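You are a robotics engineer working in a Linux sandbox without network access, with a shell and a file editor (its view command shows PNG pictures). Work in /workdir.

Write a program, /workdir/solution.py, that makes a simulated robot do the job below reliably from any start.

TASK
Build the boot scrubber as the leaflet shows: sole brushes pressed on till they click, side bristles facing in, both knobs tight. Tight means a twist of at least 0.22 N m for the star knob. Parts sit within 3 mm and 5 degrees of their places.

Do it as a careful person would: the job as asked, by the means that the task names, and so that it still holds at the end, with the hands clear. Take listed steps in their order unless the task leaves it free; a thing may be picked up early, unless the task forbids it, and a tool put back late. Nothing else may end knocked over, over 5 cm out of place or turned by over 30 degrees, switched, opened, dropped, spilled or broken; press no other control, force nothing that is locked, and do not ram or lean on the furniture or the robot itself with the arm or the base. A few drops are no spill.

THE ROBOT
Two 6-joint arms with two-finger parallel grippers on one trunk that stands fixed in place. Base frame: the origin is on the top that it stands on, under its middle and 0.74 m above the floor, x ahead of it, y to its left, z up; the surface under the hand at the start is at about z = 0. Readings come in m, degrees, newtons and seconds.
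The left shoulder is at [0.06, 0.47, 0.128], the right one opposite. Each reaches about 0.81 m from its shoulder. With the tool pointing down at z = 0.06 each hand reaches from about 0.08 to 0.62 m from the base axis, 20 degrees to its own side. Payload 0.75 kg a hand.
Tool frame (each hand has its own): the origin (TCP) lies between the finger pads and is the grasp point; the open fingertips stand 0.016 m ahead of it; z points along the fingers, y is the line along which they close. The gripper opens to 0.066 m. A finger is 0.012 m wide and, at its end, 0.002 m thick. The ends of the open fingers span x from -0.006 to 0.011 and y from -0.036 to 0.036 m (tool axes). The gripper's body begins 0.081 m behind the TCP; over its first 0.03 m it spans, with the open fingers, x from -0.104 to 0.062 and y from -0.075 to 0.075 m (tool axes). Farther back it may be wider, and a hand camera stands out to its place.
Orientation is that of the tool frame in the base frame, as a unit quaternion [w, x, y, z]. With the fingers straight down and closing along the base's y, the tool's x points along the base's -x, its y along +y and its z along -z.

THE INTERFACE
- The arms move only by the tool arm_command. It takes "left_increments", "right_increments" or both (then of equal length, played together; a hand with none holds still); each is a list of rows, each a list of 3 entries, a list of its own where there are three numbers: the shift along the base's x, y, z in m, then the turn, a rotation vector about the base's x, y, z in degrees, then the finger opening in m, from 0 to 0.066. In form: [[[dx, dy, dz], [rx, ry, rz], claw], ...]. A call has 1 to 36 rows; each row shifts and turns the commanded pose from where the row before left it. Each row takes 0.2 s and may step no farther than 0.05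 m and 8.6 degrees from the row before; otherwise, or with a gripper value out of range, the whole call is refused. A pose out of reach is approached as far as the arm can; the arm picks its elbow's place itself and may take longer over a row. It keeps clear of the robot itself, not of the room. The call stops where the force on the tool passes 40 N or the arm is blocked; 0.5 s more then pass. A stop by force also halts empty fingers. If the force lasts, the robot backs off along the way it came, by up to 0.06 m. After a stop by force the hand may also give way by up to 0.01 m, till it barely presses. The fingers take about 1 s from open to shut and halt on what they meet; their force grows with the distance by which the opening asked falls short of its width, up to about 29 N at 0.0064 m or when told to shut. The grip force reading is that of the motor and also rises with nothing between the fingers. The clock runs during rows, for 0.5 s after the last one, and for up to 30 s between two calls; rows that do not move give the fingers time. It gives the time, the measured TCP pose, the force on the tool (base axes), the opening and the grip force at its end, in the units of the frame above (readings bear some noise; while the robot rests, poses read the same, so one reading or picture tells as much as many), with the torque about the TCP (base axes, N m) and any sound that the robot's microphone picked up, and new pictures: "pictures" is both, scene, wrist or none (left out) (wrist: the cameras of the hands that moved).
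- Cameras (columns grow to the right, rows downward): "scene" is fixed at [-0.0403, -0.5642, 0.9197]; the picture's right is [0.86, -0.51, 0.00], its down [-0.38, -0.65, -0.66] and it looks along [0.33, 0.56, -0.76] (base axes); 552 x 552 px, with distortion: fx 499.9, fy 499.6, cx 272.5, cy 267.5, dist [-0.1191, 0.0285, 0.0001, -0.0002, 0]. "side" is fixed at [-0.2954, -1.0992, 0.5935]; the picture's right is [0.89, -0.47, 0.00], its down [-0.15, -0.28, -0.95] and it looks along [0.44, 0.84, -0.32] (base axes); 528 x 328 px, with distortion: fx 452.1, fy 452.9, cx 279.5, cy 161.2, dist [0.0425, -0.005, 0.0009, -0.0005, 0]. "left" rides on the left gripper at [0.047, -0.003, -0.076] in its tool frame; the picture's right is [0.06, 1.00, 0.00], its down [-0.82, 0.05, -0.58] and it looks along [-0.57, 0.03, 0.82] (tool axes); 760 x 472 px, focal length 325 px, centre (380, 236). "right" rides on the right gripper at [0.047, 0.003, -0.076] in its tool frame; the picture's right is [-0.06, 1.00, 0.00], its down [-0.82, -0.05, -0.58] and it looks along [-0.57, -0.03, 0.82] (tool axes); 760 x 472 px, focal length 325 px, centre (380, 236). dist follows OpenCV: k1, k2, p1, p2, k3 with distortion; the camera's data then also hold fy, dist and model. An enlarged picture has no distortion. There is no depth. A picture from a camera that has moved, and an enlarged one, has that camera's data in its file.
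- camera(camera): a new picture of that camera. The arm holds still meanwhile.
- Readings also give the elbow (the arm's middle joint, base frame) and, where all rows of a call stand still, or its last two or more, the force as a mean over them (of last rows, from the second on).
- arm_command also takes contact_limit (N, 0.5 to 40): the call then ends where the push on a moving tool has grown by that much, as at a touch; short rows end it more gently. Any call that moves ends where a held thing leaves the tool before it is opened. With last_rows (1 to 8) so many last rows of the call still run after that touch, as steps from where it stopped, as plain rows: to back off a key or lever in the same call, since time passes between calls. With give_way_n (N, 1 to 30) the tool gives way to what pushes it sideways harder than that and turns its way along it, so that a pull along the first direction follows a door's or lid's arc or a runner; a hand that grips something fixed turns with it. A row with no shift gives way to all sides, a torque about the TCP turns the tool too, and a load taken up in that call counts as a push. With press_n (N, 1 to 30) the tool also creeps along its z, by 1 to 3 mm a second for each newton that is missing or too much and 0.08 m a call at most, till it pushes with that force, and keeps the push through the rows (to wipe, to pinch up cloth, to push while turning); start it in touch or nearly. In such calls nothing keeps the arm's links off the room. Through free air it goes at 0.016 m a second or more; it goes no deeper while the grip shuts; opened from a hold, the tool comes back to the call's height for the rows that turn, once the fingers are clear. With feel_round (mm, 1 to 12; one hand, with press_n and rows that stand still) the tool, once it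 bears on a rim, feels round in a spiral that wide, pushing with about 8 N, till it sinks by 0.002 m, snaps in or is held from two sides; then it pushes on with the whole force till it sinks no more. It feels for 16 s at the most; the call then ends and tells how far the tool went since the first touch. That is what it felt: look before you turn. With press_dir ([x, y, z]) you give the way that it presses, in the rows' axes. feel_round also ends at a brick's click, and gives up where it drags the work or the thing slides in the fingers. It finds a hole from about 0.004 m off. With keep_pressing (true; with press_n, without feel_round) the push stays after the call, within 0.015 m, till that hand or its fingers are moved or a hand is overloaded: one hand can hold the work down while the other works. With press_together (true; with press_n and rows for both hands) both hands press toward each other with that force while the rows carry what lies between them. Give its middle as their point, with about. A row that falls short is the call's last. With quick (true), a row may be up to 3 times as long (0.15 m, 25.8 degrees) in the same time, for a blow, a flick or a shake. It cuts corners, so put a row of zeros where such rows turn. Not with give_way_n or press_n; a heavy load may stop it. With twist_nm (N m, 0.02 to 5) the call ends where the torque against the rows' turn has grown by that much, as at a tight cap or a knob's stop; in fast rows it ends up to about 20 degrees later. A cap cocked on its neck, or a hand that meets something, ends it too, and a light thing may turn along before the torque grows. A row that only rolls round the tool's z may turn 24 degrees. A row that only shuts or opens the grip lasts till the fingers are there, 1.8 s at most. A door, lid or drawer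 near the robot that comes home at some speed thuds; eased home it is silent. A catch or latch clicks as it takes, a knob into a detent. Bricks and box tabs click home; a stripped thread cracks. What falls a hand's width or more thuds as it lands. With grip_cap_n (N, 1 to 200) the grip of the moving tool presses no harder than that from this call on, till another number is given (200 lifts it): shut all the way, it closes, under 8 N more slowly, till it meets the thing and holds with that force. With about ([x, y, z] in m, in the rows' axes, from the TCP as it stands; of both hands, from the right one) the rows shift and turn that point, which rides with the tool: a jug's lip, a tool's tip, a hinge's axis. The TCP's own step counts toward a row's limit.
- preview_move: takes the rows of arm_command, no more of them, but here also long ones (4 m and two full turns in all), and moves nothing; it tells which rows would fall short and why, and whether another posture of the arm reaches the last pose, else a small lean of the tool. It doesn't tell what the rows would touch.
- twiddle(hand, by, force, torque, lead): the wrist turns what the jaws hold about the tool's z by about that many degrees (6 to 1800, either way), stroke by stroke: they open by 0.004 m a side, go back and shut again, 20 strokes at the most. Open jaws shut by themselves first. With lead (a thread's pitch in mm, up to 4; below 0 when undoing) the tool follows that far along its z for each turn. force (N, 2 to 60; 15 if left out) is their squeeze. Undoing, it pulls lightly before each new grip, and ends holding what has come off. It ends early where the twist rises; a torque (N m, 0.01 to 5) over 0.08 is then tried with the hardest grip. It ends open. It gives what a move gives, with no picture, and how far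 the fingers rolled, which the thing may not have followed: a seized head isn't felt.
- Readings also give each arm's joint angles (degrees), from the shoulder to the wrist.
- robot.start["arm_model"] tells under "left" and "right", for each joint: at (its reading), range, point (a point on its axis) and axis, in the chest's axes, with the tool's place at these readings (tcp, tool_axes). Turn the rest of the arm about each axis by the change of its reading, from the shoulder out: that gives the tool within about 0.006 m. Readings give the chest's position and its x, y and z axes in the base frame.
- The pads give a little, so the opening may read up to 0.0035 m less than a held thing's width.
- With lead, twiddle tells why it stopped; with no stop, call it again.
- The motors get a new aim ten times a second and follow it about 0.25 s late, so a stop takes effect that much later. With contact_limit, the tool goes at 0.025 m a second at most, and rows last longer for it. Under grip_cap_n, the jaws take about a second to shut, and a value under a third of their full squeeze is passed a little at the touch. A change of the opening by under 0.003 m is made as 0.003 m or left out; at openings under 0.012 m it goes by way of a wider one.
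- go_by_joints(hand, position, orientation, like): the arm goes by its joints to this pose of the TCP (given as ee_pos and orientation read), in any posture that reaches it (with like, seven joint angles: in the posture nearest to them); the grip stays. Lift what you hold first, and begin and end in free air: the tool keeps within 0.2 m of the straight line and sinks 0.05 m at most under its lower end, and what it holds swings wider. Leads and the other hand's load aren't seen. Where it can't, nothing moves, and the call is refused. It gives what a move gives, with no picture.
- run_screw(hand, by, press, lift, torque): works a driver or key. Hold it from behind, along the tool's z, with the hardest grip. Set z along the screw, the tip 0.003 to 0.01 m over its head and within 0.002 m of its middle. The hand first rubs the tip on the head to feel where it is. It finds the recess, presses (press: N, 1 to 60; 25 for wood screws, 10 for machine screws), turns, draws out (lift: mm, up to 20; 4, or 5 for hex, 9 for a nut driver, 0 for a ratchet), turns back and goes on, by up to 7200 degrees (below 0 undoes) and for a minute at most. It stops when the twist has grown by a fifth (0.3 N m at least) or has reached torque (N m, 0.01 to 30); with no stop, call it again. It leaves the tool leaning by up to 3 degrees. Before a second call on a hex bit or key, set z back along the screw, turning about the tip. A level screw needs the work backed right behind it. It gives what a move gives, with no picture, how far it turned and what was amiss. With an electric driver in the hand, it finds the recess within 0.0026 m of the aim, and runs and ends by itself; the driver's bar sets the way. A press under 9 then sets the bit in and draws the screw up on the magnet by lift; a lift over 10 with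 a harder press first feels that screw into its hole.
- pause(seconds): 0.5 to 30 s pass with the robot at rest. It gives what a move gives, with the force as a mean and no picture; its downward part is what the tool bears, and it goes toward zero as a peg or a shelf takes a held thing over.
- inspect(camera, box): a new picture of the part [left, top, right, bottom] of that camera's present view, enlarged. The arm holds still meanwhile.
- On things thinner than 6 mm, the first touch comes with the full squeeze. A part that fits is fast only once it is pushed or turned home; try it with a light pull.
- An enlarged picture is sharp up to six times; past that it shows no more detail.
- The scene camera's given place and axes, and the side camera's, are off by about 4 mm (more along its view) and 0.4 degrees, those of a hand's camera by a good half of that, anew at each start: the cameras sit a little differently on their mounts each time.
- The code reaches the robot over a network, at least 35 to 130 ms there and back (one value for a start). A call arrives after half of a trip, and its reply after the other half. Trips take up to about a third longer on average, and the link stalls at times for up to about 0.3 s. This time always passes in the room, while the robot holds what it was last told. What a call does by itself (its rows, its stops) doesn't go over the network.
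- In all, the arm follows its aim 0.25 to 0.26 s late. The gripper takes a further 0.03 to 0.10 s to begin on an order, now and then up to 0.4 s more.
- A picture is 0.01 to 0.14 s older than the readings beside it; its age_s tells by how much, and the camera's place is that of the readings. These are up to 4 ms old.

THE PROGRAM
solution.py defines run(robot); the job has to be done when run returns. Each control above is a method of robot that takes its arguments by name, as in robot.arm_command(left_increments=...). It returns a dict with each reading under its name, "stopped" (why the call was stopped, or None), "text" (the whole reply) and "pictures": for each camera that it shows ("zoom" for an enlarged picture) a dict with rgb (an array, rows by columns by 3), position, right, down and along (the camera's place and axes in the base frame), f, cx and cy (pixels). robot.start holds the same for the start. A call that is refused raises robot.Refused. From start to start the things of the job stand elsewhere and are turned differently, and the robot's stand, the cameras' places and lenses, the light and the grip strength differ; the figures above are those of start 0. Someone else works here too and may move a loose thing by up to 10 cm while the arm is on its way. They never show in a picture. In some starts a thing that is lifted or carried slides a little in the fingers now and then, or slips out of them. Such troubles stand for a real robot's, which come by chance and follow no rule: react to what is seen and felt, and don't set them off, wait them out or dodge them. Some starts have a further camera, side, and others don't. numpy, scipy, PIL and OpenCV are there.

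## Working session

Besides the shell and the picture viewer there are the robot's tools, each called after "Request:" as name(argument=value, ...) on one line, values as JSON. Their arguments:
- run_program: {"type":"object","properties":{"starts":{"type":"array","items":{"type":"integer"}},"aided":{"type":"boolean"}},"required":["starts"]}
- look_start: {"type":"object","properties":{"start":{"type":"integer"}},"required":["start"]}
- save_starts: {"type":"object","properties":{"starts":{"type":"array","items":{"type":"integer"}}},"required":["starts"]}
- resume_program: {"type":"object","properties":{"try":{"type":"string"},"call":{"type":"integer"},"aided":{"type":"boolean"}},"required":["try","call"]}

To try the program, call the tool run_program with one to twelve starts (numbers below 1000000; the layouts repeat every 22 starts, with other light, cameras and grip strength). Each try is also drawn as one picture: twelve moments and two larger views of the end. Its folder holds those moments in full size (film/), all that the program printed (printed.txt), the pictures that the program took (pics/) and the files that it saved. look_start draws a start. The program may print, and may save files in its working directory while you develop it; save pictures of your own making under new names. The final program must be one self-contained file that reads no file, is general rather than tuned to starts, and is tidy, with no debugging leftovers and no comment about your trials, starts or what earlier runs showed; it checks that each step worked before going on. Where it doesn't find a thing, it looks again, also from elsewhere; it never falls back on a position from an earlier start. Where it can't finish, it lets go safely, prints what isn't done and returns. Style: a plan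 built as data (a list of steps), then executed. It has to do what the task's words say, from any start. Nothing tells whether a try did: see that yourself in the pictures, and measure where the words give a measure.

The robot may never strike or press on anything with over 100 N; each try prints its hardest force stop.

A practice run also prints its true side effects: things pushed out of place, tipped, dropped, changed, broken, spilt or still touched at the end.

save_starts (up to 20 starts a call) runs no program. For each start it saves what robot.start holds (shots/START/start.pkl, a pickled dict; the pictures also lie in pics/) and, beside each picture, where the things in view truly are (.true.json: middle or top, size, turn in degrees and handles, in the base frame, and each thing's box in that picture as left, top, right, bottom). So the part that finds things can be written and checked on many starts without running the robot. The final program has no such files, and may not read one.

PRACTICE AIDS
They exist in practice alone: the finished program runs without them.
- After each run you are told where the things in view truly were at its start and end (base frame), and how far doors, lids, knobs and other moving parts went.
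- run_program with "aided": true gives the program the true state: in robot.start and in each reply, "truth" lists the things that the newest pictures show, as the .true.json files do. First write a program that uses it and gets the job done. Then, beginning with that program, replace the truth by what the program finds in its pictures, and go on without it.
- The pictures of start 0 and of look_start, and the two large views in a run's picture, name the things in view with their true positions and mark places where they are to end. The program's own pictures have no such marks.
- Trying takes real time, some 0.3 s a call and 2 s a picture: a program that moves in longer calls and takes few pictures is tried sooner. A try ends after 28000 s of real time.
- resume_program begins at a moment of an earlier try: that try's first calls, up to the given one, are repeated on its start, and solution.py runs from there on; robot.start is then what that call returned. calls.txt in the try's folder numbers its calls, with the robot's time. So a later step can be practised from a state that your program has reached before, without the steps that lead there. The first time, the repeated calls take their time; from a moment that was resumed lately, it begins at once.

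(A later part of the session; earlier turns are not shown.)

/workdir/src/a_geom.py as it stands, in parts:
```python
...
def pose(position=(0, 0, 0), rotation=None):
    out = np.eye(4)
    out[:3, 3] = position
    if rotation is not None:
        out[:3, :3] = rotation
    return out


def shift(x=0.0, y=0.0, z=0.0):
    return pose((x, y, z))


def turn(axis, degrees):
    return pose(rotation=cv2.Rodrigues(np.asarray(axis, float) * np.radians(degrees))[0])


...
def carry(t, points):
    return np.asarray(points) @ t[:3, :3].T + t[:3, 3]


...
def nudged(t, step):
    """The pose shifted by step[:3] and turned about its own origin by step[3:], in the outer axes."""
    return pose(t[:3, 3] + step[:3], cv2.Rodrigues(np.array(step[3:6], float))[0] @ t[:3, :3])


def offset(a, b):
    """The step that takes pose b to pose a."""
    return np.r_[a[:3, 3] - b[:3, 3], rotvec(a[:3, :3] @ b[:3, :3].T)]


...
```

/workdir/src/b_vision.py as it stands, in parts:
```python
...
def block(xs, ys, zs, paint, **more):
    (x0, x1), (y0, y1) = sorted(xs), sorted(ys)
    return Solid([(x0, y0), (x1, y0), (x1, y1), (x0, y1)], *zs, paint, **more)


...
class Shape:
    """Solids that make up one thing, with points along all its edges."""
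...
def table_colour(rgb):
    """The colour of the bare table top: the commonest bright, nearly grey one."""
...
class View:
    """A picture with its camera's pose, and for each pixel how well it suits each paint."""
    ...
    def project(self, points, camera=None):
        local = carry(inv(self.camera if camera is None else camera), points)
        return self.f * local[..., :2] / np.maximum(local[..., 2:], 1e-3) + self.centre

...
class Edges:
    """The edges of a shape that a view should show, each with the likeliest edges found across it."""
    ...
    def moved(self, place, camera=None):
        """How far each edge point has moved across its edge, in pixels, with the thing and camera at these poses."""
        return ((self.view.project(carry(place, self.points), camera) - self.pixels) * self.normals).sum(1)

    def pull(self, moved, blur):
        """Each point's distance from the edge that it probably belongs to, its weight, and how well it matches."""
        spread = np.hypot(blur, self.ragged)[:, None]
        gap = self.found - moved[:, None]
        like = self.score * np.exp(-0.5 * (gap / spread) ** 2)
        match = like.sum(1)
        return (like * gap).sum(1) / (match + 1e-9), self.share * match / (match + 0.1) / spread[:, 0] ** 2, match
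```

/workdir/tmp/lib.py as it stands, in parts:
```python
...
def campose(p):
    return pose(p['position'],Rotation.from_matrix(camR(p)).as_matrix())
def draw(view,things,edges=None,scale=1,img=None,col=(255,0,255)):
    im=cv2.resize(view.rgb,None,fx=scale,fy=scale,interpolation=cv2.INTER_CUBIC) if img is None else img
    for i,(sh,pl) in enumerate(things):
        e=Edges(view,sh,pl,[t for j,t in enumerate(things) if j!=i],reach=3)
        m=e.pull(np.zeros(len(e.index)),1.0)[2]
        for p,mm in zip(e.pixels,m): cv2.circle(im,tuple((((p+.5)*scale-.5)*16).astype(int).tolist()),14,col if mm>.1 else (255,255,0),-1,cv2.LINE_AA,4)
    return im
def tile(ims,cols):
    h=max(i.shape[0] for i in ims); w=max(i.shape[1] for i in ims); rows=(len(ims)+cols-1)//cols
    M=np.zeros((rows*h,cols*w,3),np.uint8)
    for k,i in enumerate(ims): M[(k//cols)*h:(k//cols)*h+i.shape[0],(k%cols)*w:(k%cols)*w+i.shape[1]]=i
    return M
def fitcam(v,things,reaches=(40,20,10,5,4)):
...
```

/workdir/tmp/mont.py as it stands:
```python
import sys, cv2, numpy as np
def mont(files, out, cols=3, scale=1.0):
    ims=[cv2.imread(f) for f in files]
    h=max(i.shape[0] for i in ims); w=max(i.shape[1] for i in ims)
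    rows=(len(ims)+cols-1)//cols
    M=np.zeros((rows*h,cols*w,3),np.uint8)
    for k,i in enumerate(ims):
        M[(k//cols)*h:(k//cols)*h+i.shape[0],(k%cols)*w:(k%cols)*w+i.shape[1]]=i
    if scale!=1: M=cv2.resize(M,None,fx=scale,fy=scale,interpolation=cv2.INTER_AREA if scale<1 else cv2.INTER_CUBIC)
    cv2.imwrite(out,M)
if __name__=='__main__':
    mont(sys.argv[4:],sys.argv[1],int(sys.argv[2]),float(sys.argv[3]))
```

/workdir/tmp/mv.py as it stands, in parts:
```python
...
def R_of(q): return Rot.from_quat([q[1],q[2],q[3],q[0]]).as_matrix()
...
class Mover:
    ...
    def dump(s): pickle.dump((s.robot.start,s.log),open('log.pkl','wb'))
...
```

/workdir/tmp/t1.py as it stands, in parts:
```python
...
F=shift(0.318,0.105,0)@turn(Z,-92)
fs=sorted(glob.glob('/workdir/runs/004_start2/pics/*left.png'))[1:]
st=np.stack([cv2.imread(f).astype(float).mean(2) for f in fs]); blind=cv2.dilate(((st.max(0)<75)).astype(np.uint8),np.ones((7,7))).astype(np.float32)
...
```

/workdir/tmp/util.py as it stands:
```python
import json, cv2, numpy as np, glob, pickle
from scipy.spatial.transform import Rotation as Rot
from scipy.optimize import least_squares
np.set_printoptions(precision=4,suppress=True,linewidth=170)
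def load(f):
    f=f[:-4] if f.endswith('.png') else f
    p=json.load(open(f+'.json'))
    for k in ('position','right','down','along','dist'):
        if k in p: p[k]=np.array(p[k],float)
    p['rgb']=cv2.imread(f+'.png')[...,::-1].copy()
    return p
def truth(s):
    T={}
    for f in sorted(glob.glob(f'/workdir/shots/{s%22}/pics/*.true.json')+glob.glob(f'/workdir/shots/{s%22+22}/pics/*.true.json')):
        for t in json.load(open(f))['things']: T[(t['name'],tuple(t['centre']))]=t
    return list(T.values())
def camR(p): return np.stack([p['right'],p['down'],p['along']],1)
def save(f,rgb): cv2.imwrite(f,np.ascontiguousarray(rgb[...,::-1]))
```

Request:
run_program(starts=[2])

```text
start 2: the program ran to its end; ended at 79 s after 65 calls; force stops 0; side effects: none; picture: runs/005_start2/film.png
truly, at the start (base frame, m): scrubber frame middle [0.318, 0.105, 0.061], turned -92.0 degrees; mud bar middle [0.469, 0.143, 0.038], turned -88.0 degrees; blue side brush middle [0.186, -0.106, 0.033], turned -83.0 degrees; blue side brush middle [0.197, -0.193, 0.033], turned -83.0 degrees; black sole brush middle [0.524, 0.44, 0.017], turned 87.0 degrees; yellow sole brush middle [0.25, 0.276, 0.031], turned -90.0 degrees; black sole brush middle [0.231, 0.363, 0.025], turned 122.0 degrees; star knob middle [0.299, 0.507, 0.015], turned -51.0 degrees; star knob middle [0.41, 0.301, 0.023], turned -153.0 degrees; yellow glove cap middle [0.4, -0.385, 0.036], turned -90.0 degrees; blower unit middle [0.316, -0.6, 0.043], turned -90.0 degrees; blue filter cover middle [0.26, -0.348, 0.022], turned -90.0 degrees; orange boot nozzle middle [0.383, -0.311, 0.048], turned -90.0 degrees; short tube middle [0.475, -0.385, 0.052], turned -90.0 degrees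; sole brush board middle [0.291, 0.34, 0.004], turned -90.0 degrees; long tube middle [0.475, -0.311, 0.082], turned -90.0 degrees
truly, at the end (base frame, m): scrubber frame middle [0.318, 0.105, 0.061], turned -92.0 degrees; mud bar middle [0.469, 0.143, 0.038], turned -88.0 degrees; blue side brush middle [0.186, -0.106, 0.033], turned -83.0 degrees; blue side brush middle [0.197, -0.193, 0.033], turned -83.0 degrees; black sole brush middle [0.524, 0.44, 0.017], turned 87.0 degrees; yellow sole brush middle [0.25, 0.276, 0.031], turned -90.0 degrees; black sole brush middle [0.231, 0.363, 0.025], turned 122.0 degrees; star knob middle [0.299, 0.507, 0.015], turned -51.0 degrees; star knob middle [0.41, 0.301, 0.023], turned -153.0 degrees; side brush board middle [0.191, -0.149, 0.015], turned -83.0 degrees; blue filter cover middle [0.26, -0.348, 0.022], turned -90.0 degrees; sole brush board middle [0.291, 0.34, 0.004], turned -90.0 degrees; orange boot nozzle middle [0.383, -0.311, 0.048], turned -90.0 degrees; cover board middle [0.36, -0.348, 0.012], turned -90.0 degrees; long tube middle [0.475, -0.311, 0.082], turned -90.0 degrees; yellow glove cap middle [0.4, -0.385, 0.036], turned -90.0 degrees
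066 0.0  []
frame t 21.9 err [  0.5   6.7 -12.7] [ 1.5 -1.4 -0.2] F [2.8, -3.0, 1.6] open 0.066 0.0  []
frame t 24.5 err [-2.7  9.9 -5.5] [ 3.  -0.9 -0.3] F [-1.3, 3.6, -2.4] open 0.066 0.1  []
frame t 26.5 err [ -0.7   6.8 -14.5] [ 4.6  1.  -0.3] F [2.6, -2.7, 2.3] open 0.066 0.1  []
 t 29.6 err [-1.4  6.9 -5.6] [ 0.5 -1.   0.3] F [2.3, -1.0, 1.8] open 0.066 0.0  []
side t 32.3 err [-4.7  7.9 -2.6] [-0.1 -1.7  0. ] F [-6.6, 0.7, -2.9] open 0.066 0.1  []
side t 34.1 err [ -3.3  11.2 -13. ] [-0.1 -0.3  0.1] F [4.2, -0.3, 0.9] open 0.066 0.0  []
side t 36.7 err [-7.  10.1 -4.7] [-2.3 -0.2  0.2] F [-3.5, 0.1, -1.0] open 0.066 0.0  []
 t 39.0 err [-2.1  9.6 -6.3] [ 0.5 -1.6 -0.2] F [1.9, -2.7, 0.7] open 0.066 0.0  []
knob t 40.9 err [-6.8 12.  -5.7] [ 0.2 -2.1  0.1] F [-4.2, 0.9, -0.5] open 0.066 0.0  []
knob t 42.9 err [-4.5 11.5 -7.9] [ 0.8 -1.2  0. ] F [3.0, -1.8, 0.2] open 0.066 0.2  []
knob t 45.1 err [-7.8 11.2 -4.4] [-1.5 -1.2  0.1] F [-3.1, 1.0, -0.7] open 0.066 0.0  []
yellow t 47.6 err [-3.8 14.  -8.9] [ 1.3 -1.1  0. ] F [-0.2, 0.7, -2.5] open 0.066 0.1  []
yellow t 49.3 err [12.8  7.6 -6.4] [2.5 5.4 8.1] F [-1.2, 1.7, -1.7] open 0.066 0.1 stopped in row 6 (left hand): the arm was blocked (upper arm on something outside); the commanded pose is now the measured one ['the left upper arm leant on something, up to 104 N']
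yellow t 51.9 err [11.8  5.8 -4. ] [5.4 1.4 8. ] F [-2.6, 1.1, -1.5] open 0.066 0.0  []
yellow t 54.3 err [11.2  7.1 -4. ] [ 3.9 -3.   8.4] F [-2.4, 1.9, -1.3] open 0.066 0.1  []
bar t 56.7 err [-12.5  30.4 -16.1] [ 1.6 -1.5 -0.5] F [-2.7, 3.1, -2.9] open 0.066 0.1  []
bar t 58.7 err [-16.2  31.1 -23.3] [ 3.7  1.9 -0.3] F [4.1, -3.9, 0.9] open 0.066 0.0  []
bar t 61.3 err [-17.9  34.  -11.9] [1.5 2.5 0.2] F [-2.9, 1.9, -1.0] open 0.066 0.1  []
bar t 62.8 err [-33.5  31.3 -13.5] [ 1.2 -3.7  2.6] F [-4.8, 3.4, -1.5] open 0.066 0.2  []
 t 65.7 err [-33.9  32.5 -10.4] [ 1.  -2.6  2.9] F [2.8, -1.0, 0.8] open 0.066 0.1  []
blue t 68.8 err [-1.5 -3.1  0.4] [-1.2 -0.4 -0.2] F [-1.8, -3.1, -1.3] open 0.066 0.0  []
blue t 70.4 err [-1.   1.1 -6.1] [-1.8 -0.2 -0.1] F [0.1, 2.4, 0.9] open 0.066 0.1  []
blue t 72.6 err [-1.2  0.8 -4.3] [-1.  -0.2 -0.2] F [0.8, 2.8, 1.8] open 0.066 0.1  []
blue t 74.8 err [-0.2  1.6 -2.9] [-0.3  0.7 -0. ] F [1.0, 1.9, 0.7] open 0.066 0.1  []
blue t 76.7 err [-0.2 -0.9 -1. ] [ 0.1  0.3 -0. ] F [-1.0, -3.3, -2.0] open 0.066 0.0  []
blue t 79.1 err [-0.8  2.5 -6.7] [-1.1  1.4 -0.1] F [0.8, 3.1, 1.0] open 0.066 0.0  []
```

```bash
cd /workdir; head -9 runs/005_start2/printed.txt | cut -c1-250; P=runs/005_start2/pics; ls $P/*zoom.png | wc -l; python3 tmp/mont.py tmp/m1.png 3 0.85 $(ls $P/*zoom.png | sed -n '1p;4p;12p;13p;15p;16p;18p;19p;22p;24p;26p;28p')
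```

```text
frame t 2.8 err [-0.3  1.  -4.6] [ 0.2 -0.2  0.1] F [-5.1, 5.1, -2.7] open 0.066 0.1  []
frame t 4.6 err [  0.2  -1.9 -11.4] [ 1.6  0.4 -0.3] F [1.2, -4.6, 1.4] open 0.066 0.1  []
frame t 6.8 err [ 0.5 -3.9 -9.9] [0.8 0.8 0.1] F [1.9, -3.3, 1.9] open 0.066 0.1  []
frame t 9.0 err [ 0.8 -2.7 -8. ] [ 0.6  1.5 -0.1] F [1.2, -2.0, 0.3] open 0.066 0.2  []
frame t 10.4 err [ 0.9  7.4 -5.7] [-2.   0.7 -0.2] F [-3.0, 5.1, -2.5] open 0.066 0.0  []
frame t 12.9 err [  0.3   5.6 -15.5] [-0.2  3.6 -0.1] F [3.4, -3.1, 1.4] open 0.066 0.1  []
frame t 15.1 err [-2.8 10.5 -5.1] [1.  3.3 0.3] F [-1.8, 3.7, -3.6] open 0.066 0.1  []
frame t 18.5 err [  0.5   4.4 -15.3] [-1.   1.4 -0.3] F [3.0, -3.9, 1.6] open 0.066 0.0  []
frame t 21.9 err [  0.5   6.7 -12.7] [ 1.5 -1.4 -0.2] F [2.8, -3.0, 1.6] open 0.066 0.0  []
31
```

View /workdir/tmp/m1.png

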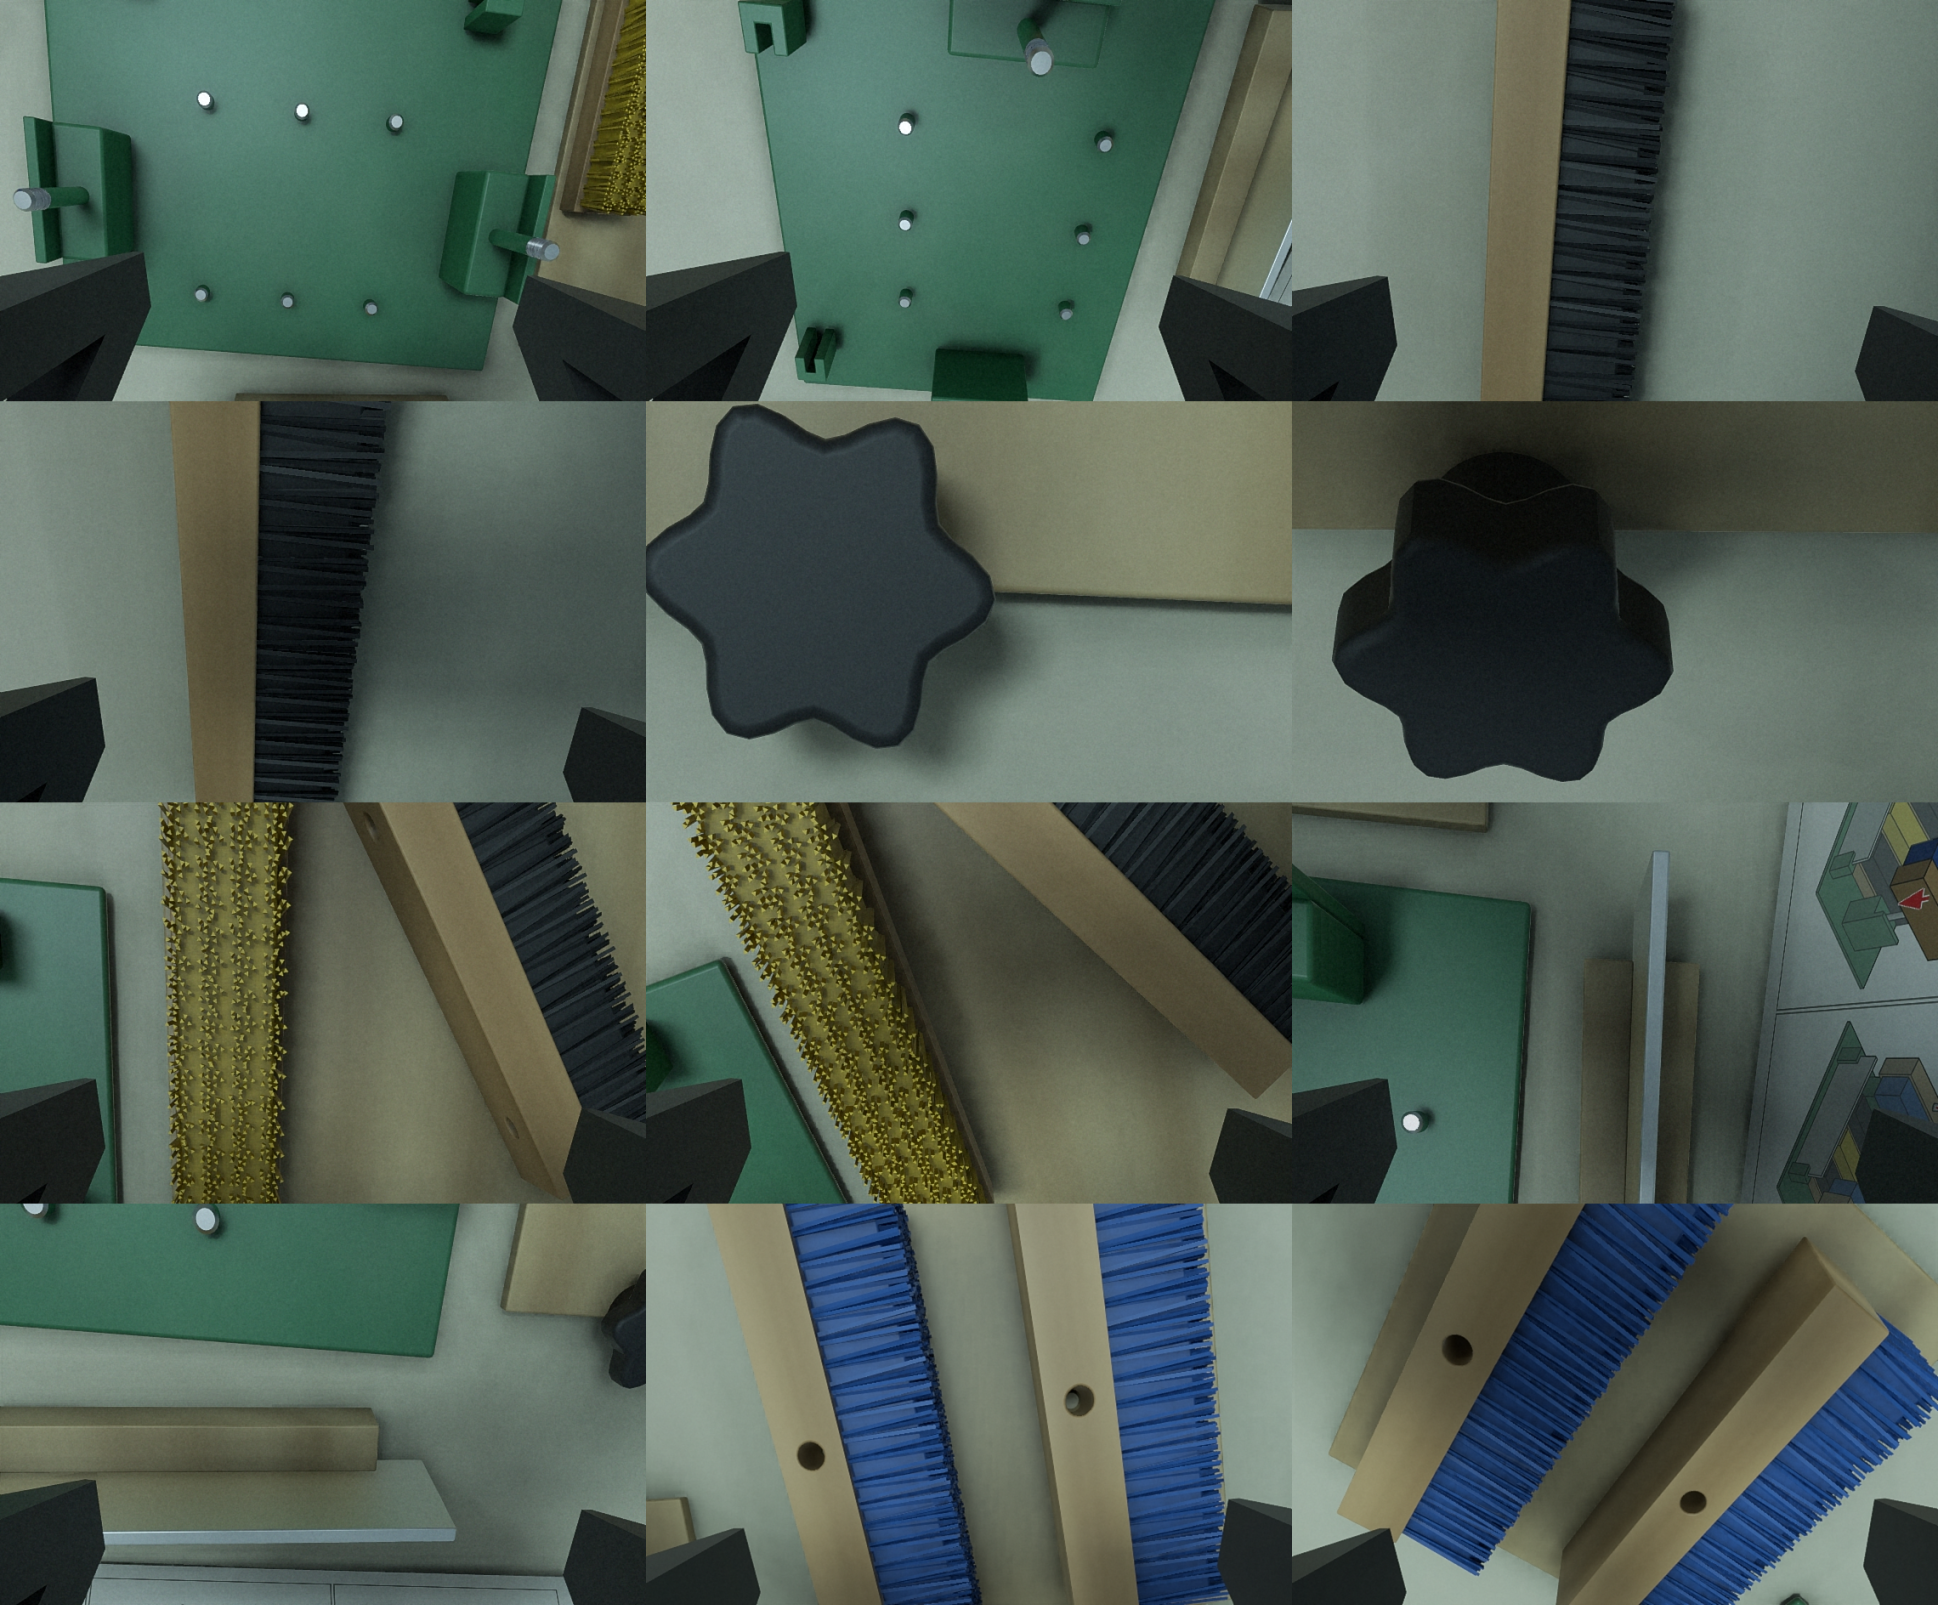

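```bash
cd /workdir/tmp; cat > t2.py <<'EOF'
from mv import *
s,log=pickle.load(open('/workdir/runs/005_start2/log.pkl','rb'))
skip=('ee_pos','orientation','ft_force','moment','opening','grasp_force','joint angles','elbow','chest','time:','mean force','joints allow')
for i,(tag,r,c) in enumerate(log):
    if 'left_ee_pos' in r and 'zoom' not in r['pictures']:
        ex=[l for l in r['text'].split('\n') if not any(k in l for k in skip)]
        if i<52: print(i,tag,r['left_joint angles'],r['left_elbow'],ex)
print([k for k in log[0][1]]); print([k for k in log[1][1]], log[1][1]['text'])
EOF
python3 t2.py; ls ../runs/005_start2/film
```

```text
0 frame [47.5, 33.3, 0.0, 35.9, 12.7, 120.6, 53.1] [0.2051, 0.3119, 0.3459] []
2 frame [68.6, 8.0, 0.0, 77.9, -9.2, 92.1, 67.6] [0.097, 0.3761, 0.4168] []
4 frame [56.9, 4.0, 0.0, 81.3, -0.7, 91.2, 11.9] [0.1042, 0.403, 0.423] []
6 frame [44.1, 1.6, 0.0, 85.5, 7.6, 87.5, -45.9] [0.1091, 0.423, 0.426] []
8 frame [58.7, 36.8, 0.0, 29.6, -7.7, 125.1, -35.4] [0.1779, 0.276, 0.3331] ['left hand out of reach, approached as far as the arm can: row 4 (row 4: joint 5 at its end (1 is at the shoulder); short by 0.008 m and 2.0 degrees)']
10 frame [43.2, 17.8, 0.0, 63.5, 7.4, 101.2, -90.5] [0.1679, 0.368, 0.3952] []
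12 frame [53.4, 18.9, 0.0, 58.3, -2.3, 102.4, -127.0] [0.1509, 0.3468, 0.393] []
14 frame [53.7, 18.0, 0.0, 61.6, -1.5, 104.7, -37.1] [0.1489, 0.35, 0.3951] []
16 frame [54.9, 18.0, 0.0, 61.2, 2.5, 104.3, 55.3] [0.1461, 0.3479, 0.3949] []
18 frame [59.7, 22.7, 0.0, 52.8, -2.1, 106.4, 118.9] [0.146, 0.3229, 0.382] []
20 frame [50.0, 9.5, 0.0, 74.1, 6.5, 90.4, 140.2] [0.1291, 0.387, 0.4141] []
22  [35.1, -13.2, 0.0, 110.8, -1.0, 81.9, 35.5] [0.0509, 0.4759, 0.434] []
23 side [2.3, 39.1, 0.0, 46.9, 0.8, 109.1, 2.5] [0.295, 0.4601, 0.323] []
25 side [2.9, 4.5, 0.0, 103.7, -0.6, 58.3, 3.2] [0.1429, 0.4658, 0.4223] []
27 side [-5.8, 14.5, 0.0, 87.2, 10.0, 75.2, -67.9] [0.192, 0.483, 0.403] []
29  [34.9, -13.9, 0.0, 111.6, -1.3, 81.2, 34.8] [0.0481, 0.4779, 0.434] []
30 knob [20.7, 20.1, 0.0, 87.0, 5.0, 86.9, 20.0] [0.209, 0.4141, 0.3891] []
32 knob [33.2, -6.0, 0.0, 124.3, -15.2, 46.7, 42.0] [0.0841, 0.4549, 0.4329] []
34 knob [20.6, -5.2, 0.0, 121.1, 6.8, 50.2, -23.0] [0.0899, 0.4592, 0.4321] []
36 yellow [35.0, -5.9, 0.0, 108.5, 8.0, 91.1, 34.3] [0.0828, 0.4538, 0.4329] []
38 yellow [45.6, -24.5, 0.0, 124.7, -0.8, 77.6, 23.7] [0.0111, 0.52, 0.426] ['the left upper arm leant on something, up to 104 N', 'hardest press of base, trunk or arm so far: 103 N', 'stops so far: 1', 'stopped in row 6 (left hand): the arm was blocked (upper arm on something outside); the commanded pose is now the measured one']
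40 yellow [33.5, -20.8, 0.0, 121.4, 2.7, 78.4, -49.0] [0.018, 0.4979, 0.4301] ['hardest press of base, trunk or arm so far: 103 N', 'stops so far: 1']
42 yellow [37.8, -13.5, 0.0, 114.3, -1.8, 80.0, -93.5] [0.05, 0.4781, 0.4341] ['hardest press of base, trunk or arm so far: 103 N', 'stops so far: 1']
44 bar [44.4, 51.2, 0.0, 15.9, -17.2, 123.8, -54.2] [0.2541, 0.28, 0.27] ['left hand out of reach, approached as far as the arm can: row 7 (row 7: joint 5 at its end (1 is at the shoulder); short by 0.009 m and 2.0 degrees)', 'hardest press of base, trunk or arm so far: 103 N', 'stops so far: 1']
46 bar [35.2, 19.8, 0.0, 70.9, -0.7, 90.3, -25.0] [0.1891, 0.379, 0.3899] ['hardest press of base, trunk or arm so far: 103 N', 'stops so far: 1']
48 bar [40.6, 19.9, 0.0, 68.5, -1.6, 92.1, 40.7] [0.1801, 0.3671, 0.39] ['hardest press of base, trunk or arm so far: 103 N', 'stops so far: 1']
50 bar [35.1, 47.7, 0.0, 21.1, 5.6, 123.7, 30.5] [0.2741, 0.3188, 0.2859] ['left hand out of reach, approached as far as the arm can: row 3 (row 3: joint 5 at its end (1 is at the shoulder); short by 0.017 m and 6.0 degrees)', 'hardest press of base, trunk or arm so far: 103 N', 'stops so far: 1']
['stopped', 'text', 'time', 'left_ee_pos', 'left_orientation', 'left_ft_force', 'left_mean force', 'left_moment', 'left_opening', 'left_grasp_force', 'left_joint angles', 'left_elbow', 'right_ee_pos', 'right_orientation', 'right_ft_force', 'right_mean force', 'right_moment', 'right_opening', 'right_grasp_force', 'right_joint angles', 'right_elbow', "left joints allow a turn about the tool's z of", 'chest position', 'chest axes', 'pictures']
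['stopped', 'text', '2.00 times; it has an f, cx and cy of its own', 'pictures'] 2.00 times; it has an f, cx and cy of its own
00_0s.png
01_7s.png
02_13s.png
03_25s.png
04_30s.png
05_37s.png
06_43s.png
07_49s.png
08_54s.png
09_69s.png
10_75s.png
11_79s.png
```

```bash
cd /workdir/tmp; cat > ba.py <<'EOF'
from lib import *
fs=sorted(glob.glob('/workdir/runs/004_start2/pics/*left.png'))[1:]
st=np.stack([cv2.imread(f).astype(float).mean(2) for f in fs]); BL=cv2.dilate(((st.max(0)<75)).astype(np.uint8),np.ones((7,7))).astype(np.float32)
def blind_for(p,B=BL):
    k=p['f']/325.3; M=np.array([[k,0,p['cx']-.5-k*379.5],[0,k,p['cy']-.5-k*235.5]])
    return cv2.warpAffine(B,M,p['rgb'].shape[1::-1])
def edge_ids(sh):
    ids=[]
    for r in sh.rows:
        so=sh.solids[int(r[15])]
        for k,e in enumerate(so.edges):
            if e[2]==r[16] and e[3]==r[17]:
                ids.append((int(r[15]),k,(r[:3]-e[0])@(e[1]-e[0])/((e[1]-e[0])@(e[1]-e[0])))); break
    return ids
def pts(solids,ids): return np.array([solids[i].edges[k][0]*(1-t)+solids[i].edges[k][1]*t for i,k,t in ids])
def bundle(make,P,free,views,place,rounds=((8,3),(6,1.5),(4,1),(3,.7),(3,.7)),others=(),spacing=3):
    """views: list of groups (views sharing one camera)"""
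    for reach,blur in rounds:
        sh=Shape(make(P),spacing); ids=edge_ids(sh); p0=pts(make(P),ids)
        dP=np.stack([(pts(make({**P,k:P[k]+.01}),ids)-p0)/.01 for k in free],-1)
        n=len(free); N=n+6*len(views); H=np.diag([1/3**2]*n+([1/.01**2]*3+[1/.05**2]*3)*len(views)); b=np.zeros(N); ms=[]
        for gi,grp in enumerate(views):
          for v in grp:
            z=v.f/325 if v.f<2500 else 2
            e=Edges(v,sh,place,others,reach=int(reach*z**.5+.5))
            if len(e.index)==0: continue
            g,w,m=e.pull(np.zeros(len(e.index)),blur*z**.5); ms.append(np.mean(m>.1))
            J=np.zeros((len(g),N))
            J[:,n+6*gi:n+6*gi+6]=np.stack([e.moved(place,nudged(v.camera,1e-5*d))/1e-5 for d in np.eye(6)],1)
            for k in range(n): J[:,k]=((v.project(carry(place,e.points+.01*dP[e.index,:,k]))-e.pixels)*e.normals).sum(1)/.01
            H+=J.T@(w[:,None]*J); b+=J.T@(w*g)
        d=np.linalg.solve(H,b)*1.3
        for k,key in enumerate(free): P[key]+=d[k]
        for gi,grp in enumerate(views):
            for v in grp: v.camera=nudged(v.camera,d[n+6*gi:n+6*gi+6])
    sd=np.sqrt(np.diag(np.linalg.inv(H)))
    print('match',np.round(np.mean(ms),2),' '.join('%s=%.2f(%.2f)'%(k,P[k],sd[i]) for i,k in enumerate(free)))
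    return Shape(make(P),spacing)
EOF
cat > t3.py <<'EOF'
from ba import *
F=shift(0.318,0.105,0)@turn(Z,-92)
P=dict(hx=130,hy=105,z0=2,z1=8,pi=89,po=111,wo=116,y0=-10,y1=50,pz=56,wz=74,si=78,sm=90.5,so=96,a=-94,b=-88,c=-82,d=-76,sz=44,sx=100,sy=20,sr=4,s0=106,s1=120.5,s2=122,px=50,py0=-30,py1=70,pr=4,pa=16.5,pb=18)
def make(P):
    g=type('o',(),P)
    solids=[block((-g.hx,g.hx),(-g.hy,g.hy),(g.z0,g.z1),GREEN)]
    for s in (-1,1):
        solids+=[block((s*g.pi,s*g.po),(g.y0,g.y1),(g.z1,g.pz),GREEN),block((s*g.po,s*g.wo),(g.y0,g.y1),(g.z1,g.wz),GREEN),
          block((s*g.si,s*g.so),(g.a,g.b),(g.z1,g.sz),GREEN),block((s*g.si,s*g.so),(g.c,g.d),(g.z1,g.sz),GREEN),block((s*g.sm,s*g.so),(g.b,g.c),(g.z1,g.sz),GREEN),
          rod(s*g.sx,g.sy,g.sr,(g.s0,g.s1),STEEL),rod(s*g.sx,g.sy,g.sr,(g.s1,g.s2),STEEL,taper=.7)]
    for x in (-g.px,0,g.px):
        for y in (g.py0,g.py1): solids+=[rod(x,y,g.pr,(g.pa,g.pb),STEEL,taper=.7)]
    return solids
views=[]
s,log=pickle.load(open('/workdir/runs/005_start2/log.pkl','rb'))
sh=Shape(make(P))
for i in range(0,22,2):
    p=log[i][1]['pictures']['left']; z=log[i+1][1]['pictures']['zoom']; w=table_colour(p['rgb'])
    v=View(p,campose(p),w,BL); v.camera=nudged(v.camera,np.r_[5e-3,-6e-3,0,np.radians([3.1,-1.2,-.7])]); q,_=fitcam(v,[(sh,F)]); 
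    views.append([v,View(z,v.camera,w,blind_for(z))])
for f in fs:
    p=load(f); v=View(p,campose(p),table_colour(p['rgb']),BL); v.camera=nudged(v.camera,np.r_[5e-3,-6e-3,0,np.radians([3.1,-1.2,-.7])]); fitcam(v,[(sh,F)]); views.append([v])
p=load('/workdir/runs/003_start2/pics/006_zoom'); v=View(p,campose(p),table_colour(p['rgb'])); fitcam(v,[(sh,F)]); views.append([v])
free=[k for k in P if k not in ('hx','s2')]
for it in range(3): sh=bundle(make,P,free,views,F)
save('m1.png',tile([draw(v,[(sh,F)],scale=k) for v,k in [(views[-1][0],1.37),(views[3][1],1),(views[1][1],1),(views[-2][0],1)]],2))
pickle.dump([(g[0].camera,) for g in views],open('cams.pkl','wb'))
EOF
python3 t3.py
```

```text
match 0.88 hy=105.04(0.03) z0=0.93(0.27) z1=6.77(0.12) pi=90.01(0.03) po=111.74(0.04) wo=116.65(0.04) y0=-11.72(0.04) y1=47.72(0.04) pz=58.03(0.12) wz=75.76(0.12) si=80.51(0.04) sm=91.42(0.06) so=97.94(0.05) a=-97.03(0.05) b=-91.48(0.04) c=-85.12(0.04) d=-79.57(0.04) sz=41.41(0.13) sx=100.20(0.05) sy=18.01(0.07) sr=4.06(0.03) s0=106.56(0.15) s1=120.12(0.69) px=50.14(0.03) py0=-32.22(0.04) py1=68.31(0.04) pr=3.35(0.02) pa=16.89(0.14) pb=19.09(0.15)
match 0.89 hy=105.06(0.02) z0=1.56(0.27) z1=7.00(0.12) pi=89.99(0.03) po=111.78(0.04) wo=116.70(0.04) y0=-11.68(0.04) y1=47.76(0.04) pz=58.27(0.12) wz=75.82(0.12) si=80.55(0.04) sm=91.46(0.06) so=98.02(0.05) a=-97.11(0.04) b=-91.45(0.04) c=-85.11(0.04) d=-79.57(0.04) sz=41.52(0.13) sx=100.31(0.05) sy=18.10(0.07) sr=4.08(0.03) s0=106.57(0.15) s1=120.24(0.69) px=50.16(0.03) py0=-32.19(0.04) py1=68.35(0.04) pr=3.35(0.02) pa=17.03(0.14) pb=19.30(0.15)
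match 0.89 hy=105.06(0.02) z0=1.60(0.27) z1=7.02(0.12) pi=89.99(0.03) po=111.78(0.04) wo=116.70(0.04) y0=-11.68(0.04) y1=47.76(0.04) pz=58.28(0.12) wz=75.83(0.12) si=80.55(0.04) sm=91.46(0.06) so=98.02(0.05) a=-97.12(0.04) b=-91.45(0.04) c=-85.11(0.04) d=-79.57(0.04) sz=41.52(0.13) sx=100.31(0.05) sy=18.10(0.07) sr=4.08(0.03) s0=106.57(0.15) s1=120.39(0.72) px=50.16(0.03) py0=-32.19(0.04) py1=68.35(0.04) pr=3.35(0.02) pa=17.04(0.14) pb=19.31(0.15)
```

View /workdir/tmp/m1.png

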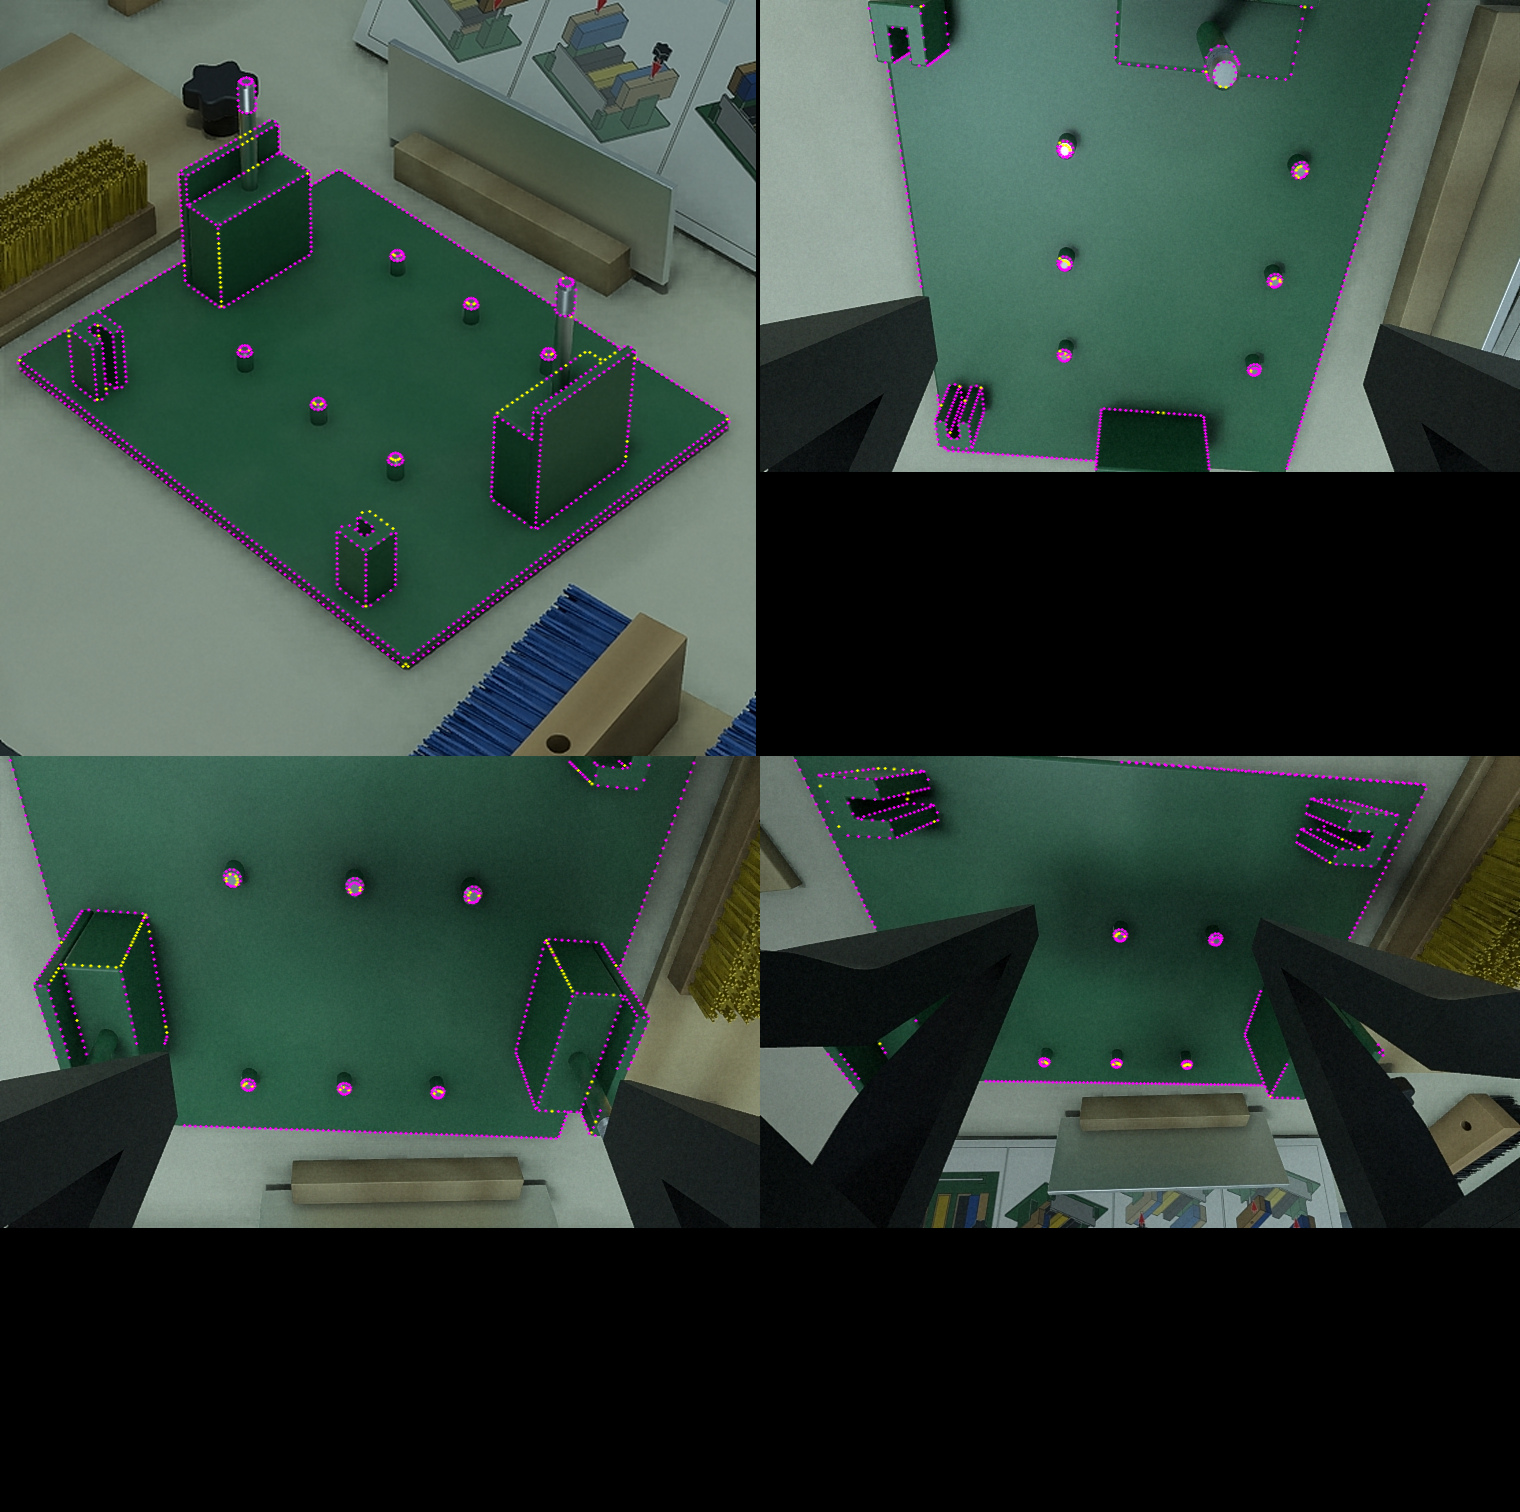

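```bash
cd /workdir/tmp; cat > t4.py <<'EOF'
from mv import *
s,log=pickle.load(open('/workdir/runs/005_start2/log.pkl','rb'))
log4=pickle.load(open('/workdir/runs/004_start2/log.pkl','rb'))
rs=[log[i][1] for i in range(0,22,2)]+[l[1] for l in log4 if l[0]=='a' or l[0][0]=='v']
cams=[c[0] for c in pickle.load(open('cams.pkl','rb'))][:-1]
def fk(q,S=(0.06,0.47,0.128),sg=-1):
    T=shift(*S)@turn(Z,sg*q[0]); fr=[T]
    T=T@turn(Y,q[1]); fr.append(T)
    T=T@shift(0.06,0,0.3)@turn(Y,q[2]-90); fr.append(T)
    T=T@shift(0.2,0,0)@turn(X,sg*q[3]); fr.append(T)
    T=T@shift(0.1,0,0)@turn(Y,q[4]); fr.append(T)
    T=T@shift(0.2,0,0)@turn(X,sg*q[5]); fr.append(T)
    return T@turn(Y,90),fr
Q=np.array([np.delete(r['left_joint angles'],2) for r in rs])
TR=[pose(r['left_ee_pos'],R_of(r['left_orientation'])) for r in rs]
p=log[0][1]['pictures']['left']; MOUNT=inv(TR[0])@campose(p); print(MOUNT)
for q,T,c in zip(Q,TR,cams):
    o=offset(fk(q)[0],T); e=offset(c@inv(MOUNT),T); Rw=turn(Z,q[0])[:3,:3]
    print(q,'fk-read',(o[:3]*1e3).round(1),np.degrees(o[3:]).round(2),' true-read (arm plane)',(Rw@e[:3]*1e3).round(1),np.degrees(Rw@e[3:]).round(2))
pickle.dump((Q,TR,cams,MOUNT),open('cal.pkl','wb'))
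EOF
python3 t4.py
```

```text
[[ 0.0572 -0.8168 -0.5741  0.0469]
 [ 0.9984  0.0469  0.0328 -0.0027]
 [ 0.0002 -0.575   0.8181 -0.0758]
 [ 0.      0.      0.      1.    ]]
[ 47.5  33.3  35.9  12.7 120.6  53.1] fk-read [-0.3 -0.5 -0.5] [-0.05 -0.02 -0.06]  true-read (arm plane) [ 3.8  2.8 -2.9] [3.09 0.99 0.33]
[68.6  8.  77.9 -9.2 92.1 67.6] fk-read [ 0.4 -0.6  0.2] [-0.03  0.02 -0.04]  true-read (arm plane) [2.2 7.3 1.3] [ 3.09  0.79 -0.27]
[56.9  4.  81.3 -0.7 91.2 11.9] fk-read [-0.1 -0.4 -0.2] [-0.01  0.05 -0.04]  true-read (arm plane) [ 3.7  3.9 -0.6] [ 3.    1.03 -0.28]
[ 44.1   1.6  85.5   7.6  87.5 -45.9] fk-read [ 0.5 -0.7 -0.1] [-0.05 -0.12 -0.02]  true-read (arm plane) [ 1.4  0.9 -1.9] [ 2.92  1.   -0.57]
[ 58.7  36.8  29.6  -7.7 125.1 -35.4] fk-read [-0.  -0.6 -0.9] [-0.03  0.05 -0.05]  true-read (arm plane) [ 0.6 -1.8 -0.5] [2.61 0.86 0.82]
[ 43.2  17.8  63.5   7.4 101.2 -90.5] fk-read [ 0.2 -0.1 -0.2] [-0.01 -0.13  0.01]  true-read (arm plane) [-1.  -0.2 -2. ] [ 3.03  1.2  -0.24]
[  53.4   18.9   58.3   -2.3  102.4 -127. ] fk-read [ 0.6 -0.4 -0.9] [-0.   -0.09 -0.13]  true-read (arm plane) [-2.8  2.  -0.4] [2.94 1.06 0.11]
[ 53.7  18.   61.6  -1.5 104.7 -37.1] fk-read [ 0.  -0.3 -0.1] [ 0.03  0.02 -0.07]  true-read (arm plane) [ 1.8  0.5 -0.7] [2.91 1.05 0.04]
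[ 54.9  18.   61.2   2.5 104.3  55.3] fk-read [ 0.6 -0.2 -0.8] [-0.02  0.11 -0.03]  true-read (arm plane) [ 3.2  5.6 -1.1] [ 3.06  0.93 -0.03]
[ 59.7  22.7  52.8  -2.1 106.4 118.9] fk-read [-0.3 -0.5 -0. ] [-0.05  0.04  0.01]  true-read (arm plane) [-0.5  7.6  0.2] [2.87 1.03 0.35]
[ 50.    9.5  74.1   6.5  90.4 140.2] fk-read [ 0.2 -0.7 -0.7] [-0.08  0.08 -0.03]  true-read (arm plane) [-0.9  7.7 -2.5] [ 2.89  1.14 -0.29]
[59.6  2.  84.1 -0.5 94.6 59.5] fk-read [ 0.3 -0.4 -0.7] [ 0.05  0.04 -0.06]  true-read (arm plane) [ 1.6  8.6 -0.4] [ 3.04  0.9  -0.37]
[59.  11.7 80.7 -0.5 88.3 58.9] fk-read [ 0.3 -0.4 -0.4] [-0.06  0.05 -0.12]  true-read (arm plane) [1.3 6.6 0.1] [ 2.99  0.71 -0.77]
[ 51.7  19.9  71.   15.1 101.3  53.3] fk-read [ 0.  -0.4 -0.9] [-0.01 -0.   -0.01]  true-read (arm plane) [ 1.9  5.5 -4. ] [ 3.65  0.78 -0.86]
[ 45.8  30.3  58.9  26.1 114.3  51.9] fk-read [ 0.2 -0.3 -0.4] [-0.    0.06 -0.15]  true-read (arm plane) [ 1.9  2.9 -5.5] [ 3.76  0.94 -1.11]
[53.   9.8 89.   0.3 82.9  8.3] fk-read [ 0.5 -0.3 -0.7] [ 0.04 -0.01  0.01]  true-read (arm plane) [ 4.1  3.3 -0.9] [ 2.9   1.21 -0.58]
[ 48.8   9.3  89.5   0.7  82.8 -41.2] fk-read [ 0.3 -0.1 -0. ] [ 0.1  -0.04 -0.07]  true-read (arm plane) [ 1.5  1.2 -1. ] [ 3.    1.07 -0.89]
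[ 45.9  11.7  84.5   0.7  84.8 -88.8] fk-read [ 0.2 -0.3 -0.4] [ 0.04 -0.13 -0.02]  true-read (arm plane) [-1.2  1.  -1.4] [ 3.02  1.13 -0.62]
[  48.2   26.1   63.3    0.4   92.4 -131.4] fk-read [ 0.  -0.5 -0.9] [ 0.05  0.01 -0.07]  true-read (arm plane) [-2.4  0.5 -0.8] [ 3.31  1.34 -0.55]
[ 48.6   9.7  89.1   0.8  83.2 -42.1] fk-read [ 0.  -0.6 -0.7] [0.07 0.06 0.06]  true-read (arm plane) [ 1.8  1.4 -1.2] [ 2.91  1.09 -1.09]
[59.6 11.6 88.3 -0.3 80.6 59.1] fk-read [ 0.3 -0.3 -0.5] [ 0.01  0.   -0.09]  true-read (arm plane) [ 2.4  6.9 -0.9] [ 3.05  0.72 -1.41]
[ 61.3  19.5  73.1  -0.7  88.3 106.1] fk-read [ 0.3  0.1 -0.4] [0.02 0.1  0.11]  true-read (arm plane) [-0.6  7.7 -0.5] [ 3.05  0.81 -1.05]
[ 58.7  28.5  58.9  -0.8  93.7 147.9] fk-read [ 0.3 -0.4 -0.4] [-0.1  -0.1  -0.11]  true-read (arm plane) [-1.8  6.3 -0.4] [ 3.04  1.04 -0.59]
[62.3 11.8 89.8 -0.4 79.9 62.7] fk-read [ 0.2 -0.5 -0.2] [-0.09  0.   -0.02]  true-read (arm plane) [ 2.7  7.2 -0.8] [ 3.06  0.96 -0.86]
[62.3 12.8 99.3 -0.4 67.4 62.4] fk-read [ 0.3 -0.3 -0.7] [ 0.07  0.01 -0.05]  true-read (arm plane) [ 2.8  6.6 -0.2] [ 2.82  0.94 -1.7 ]
```

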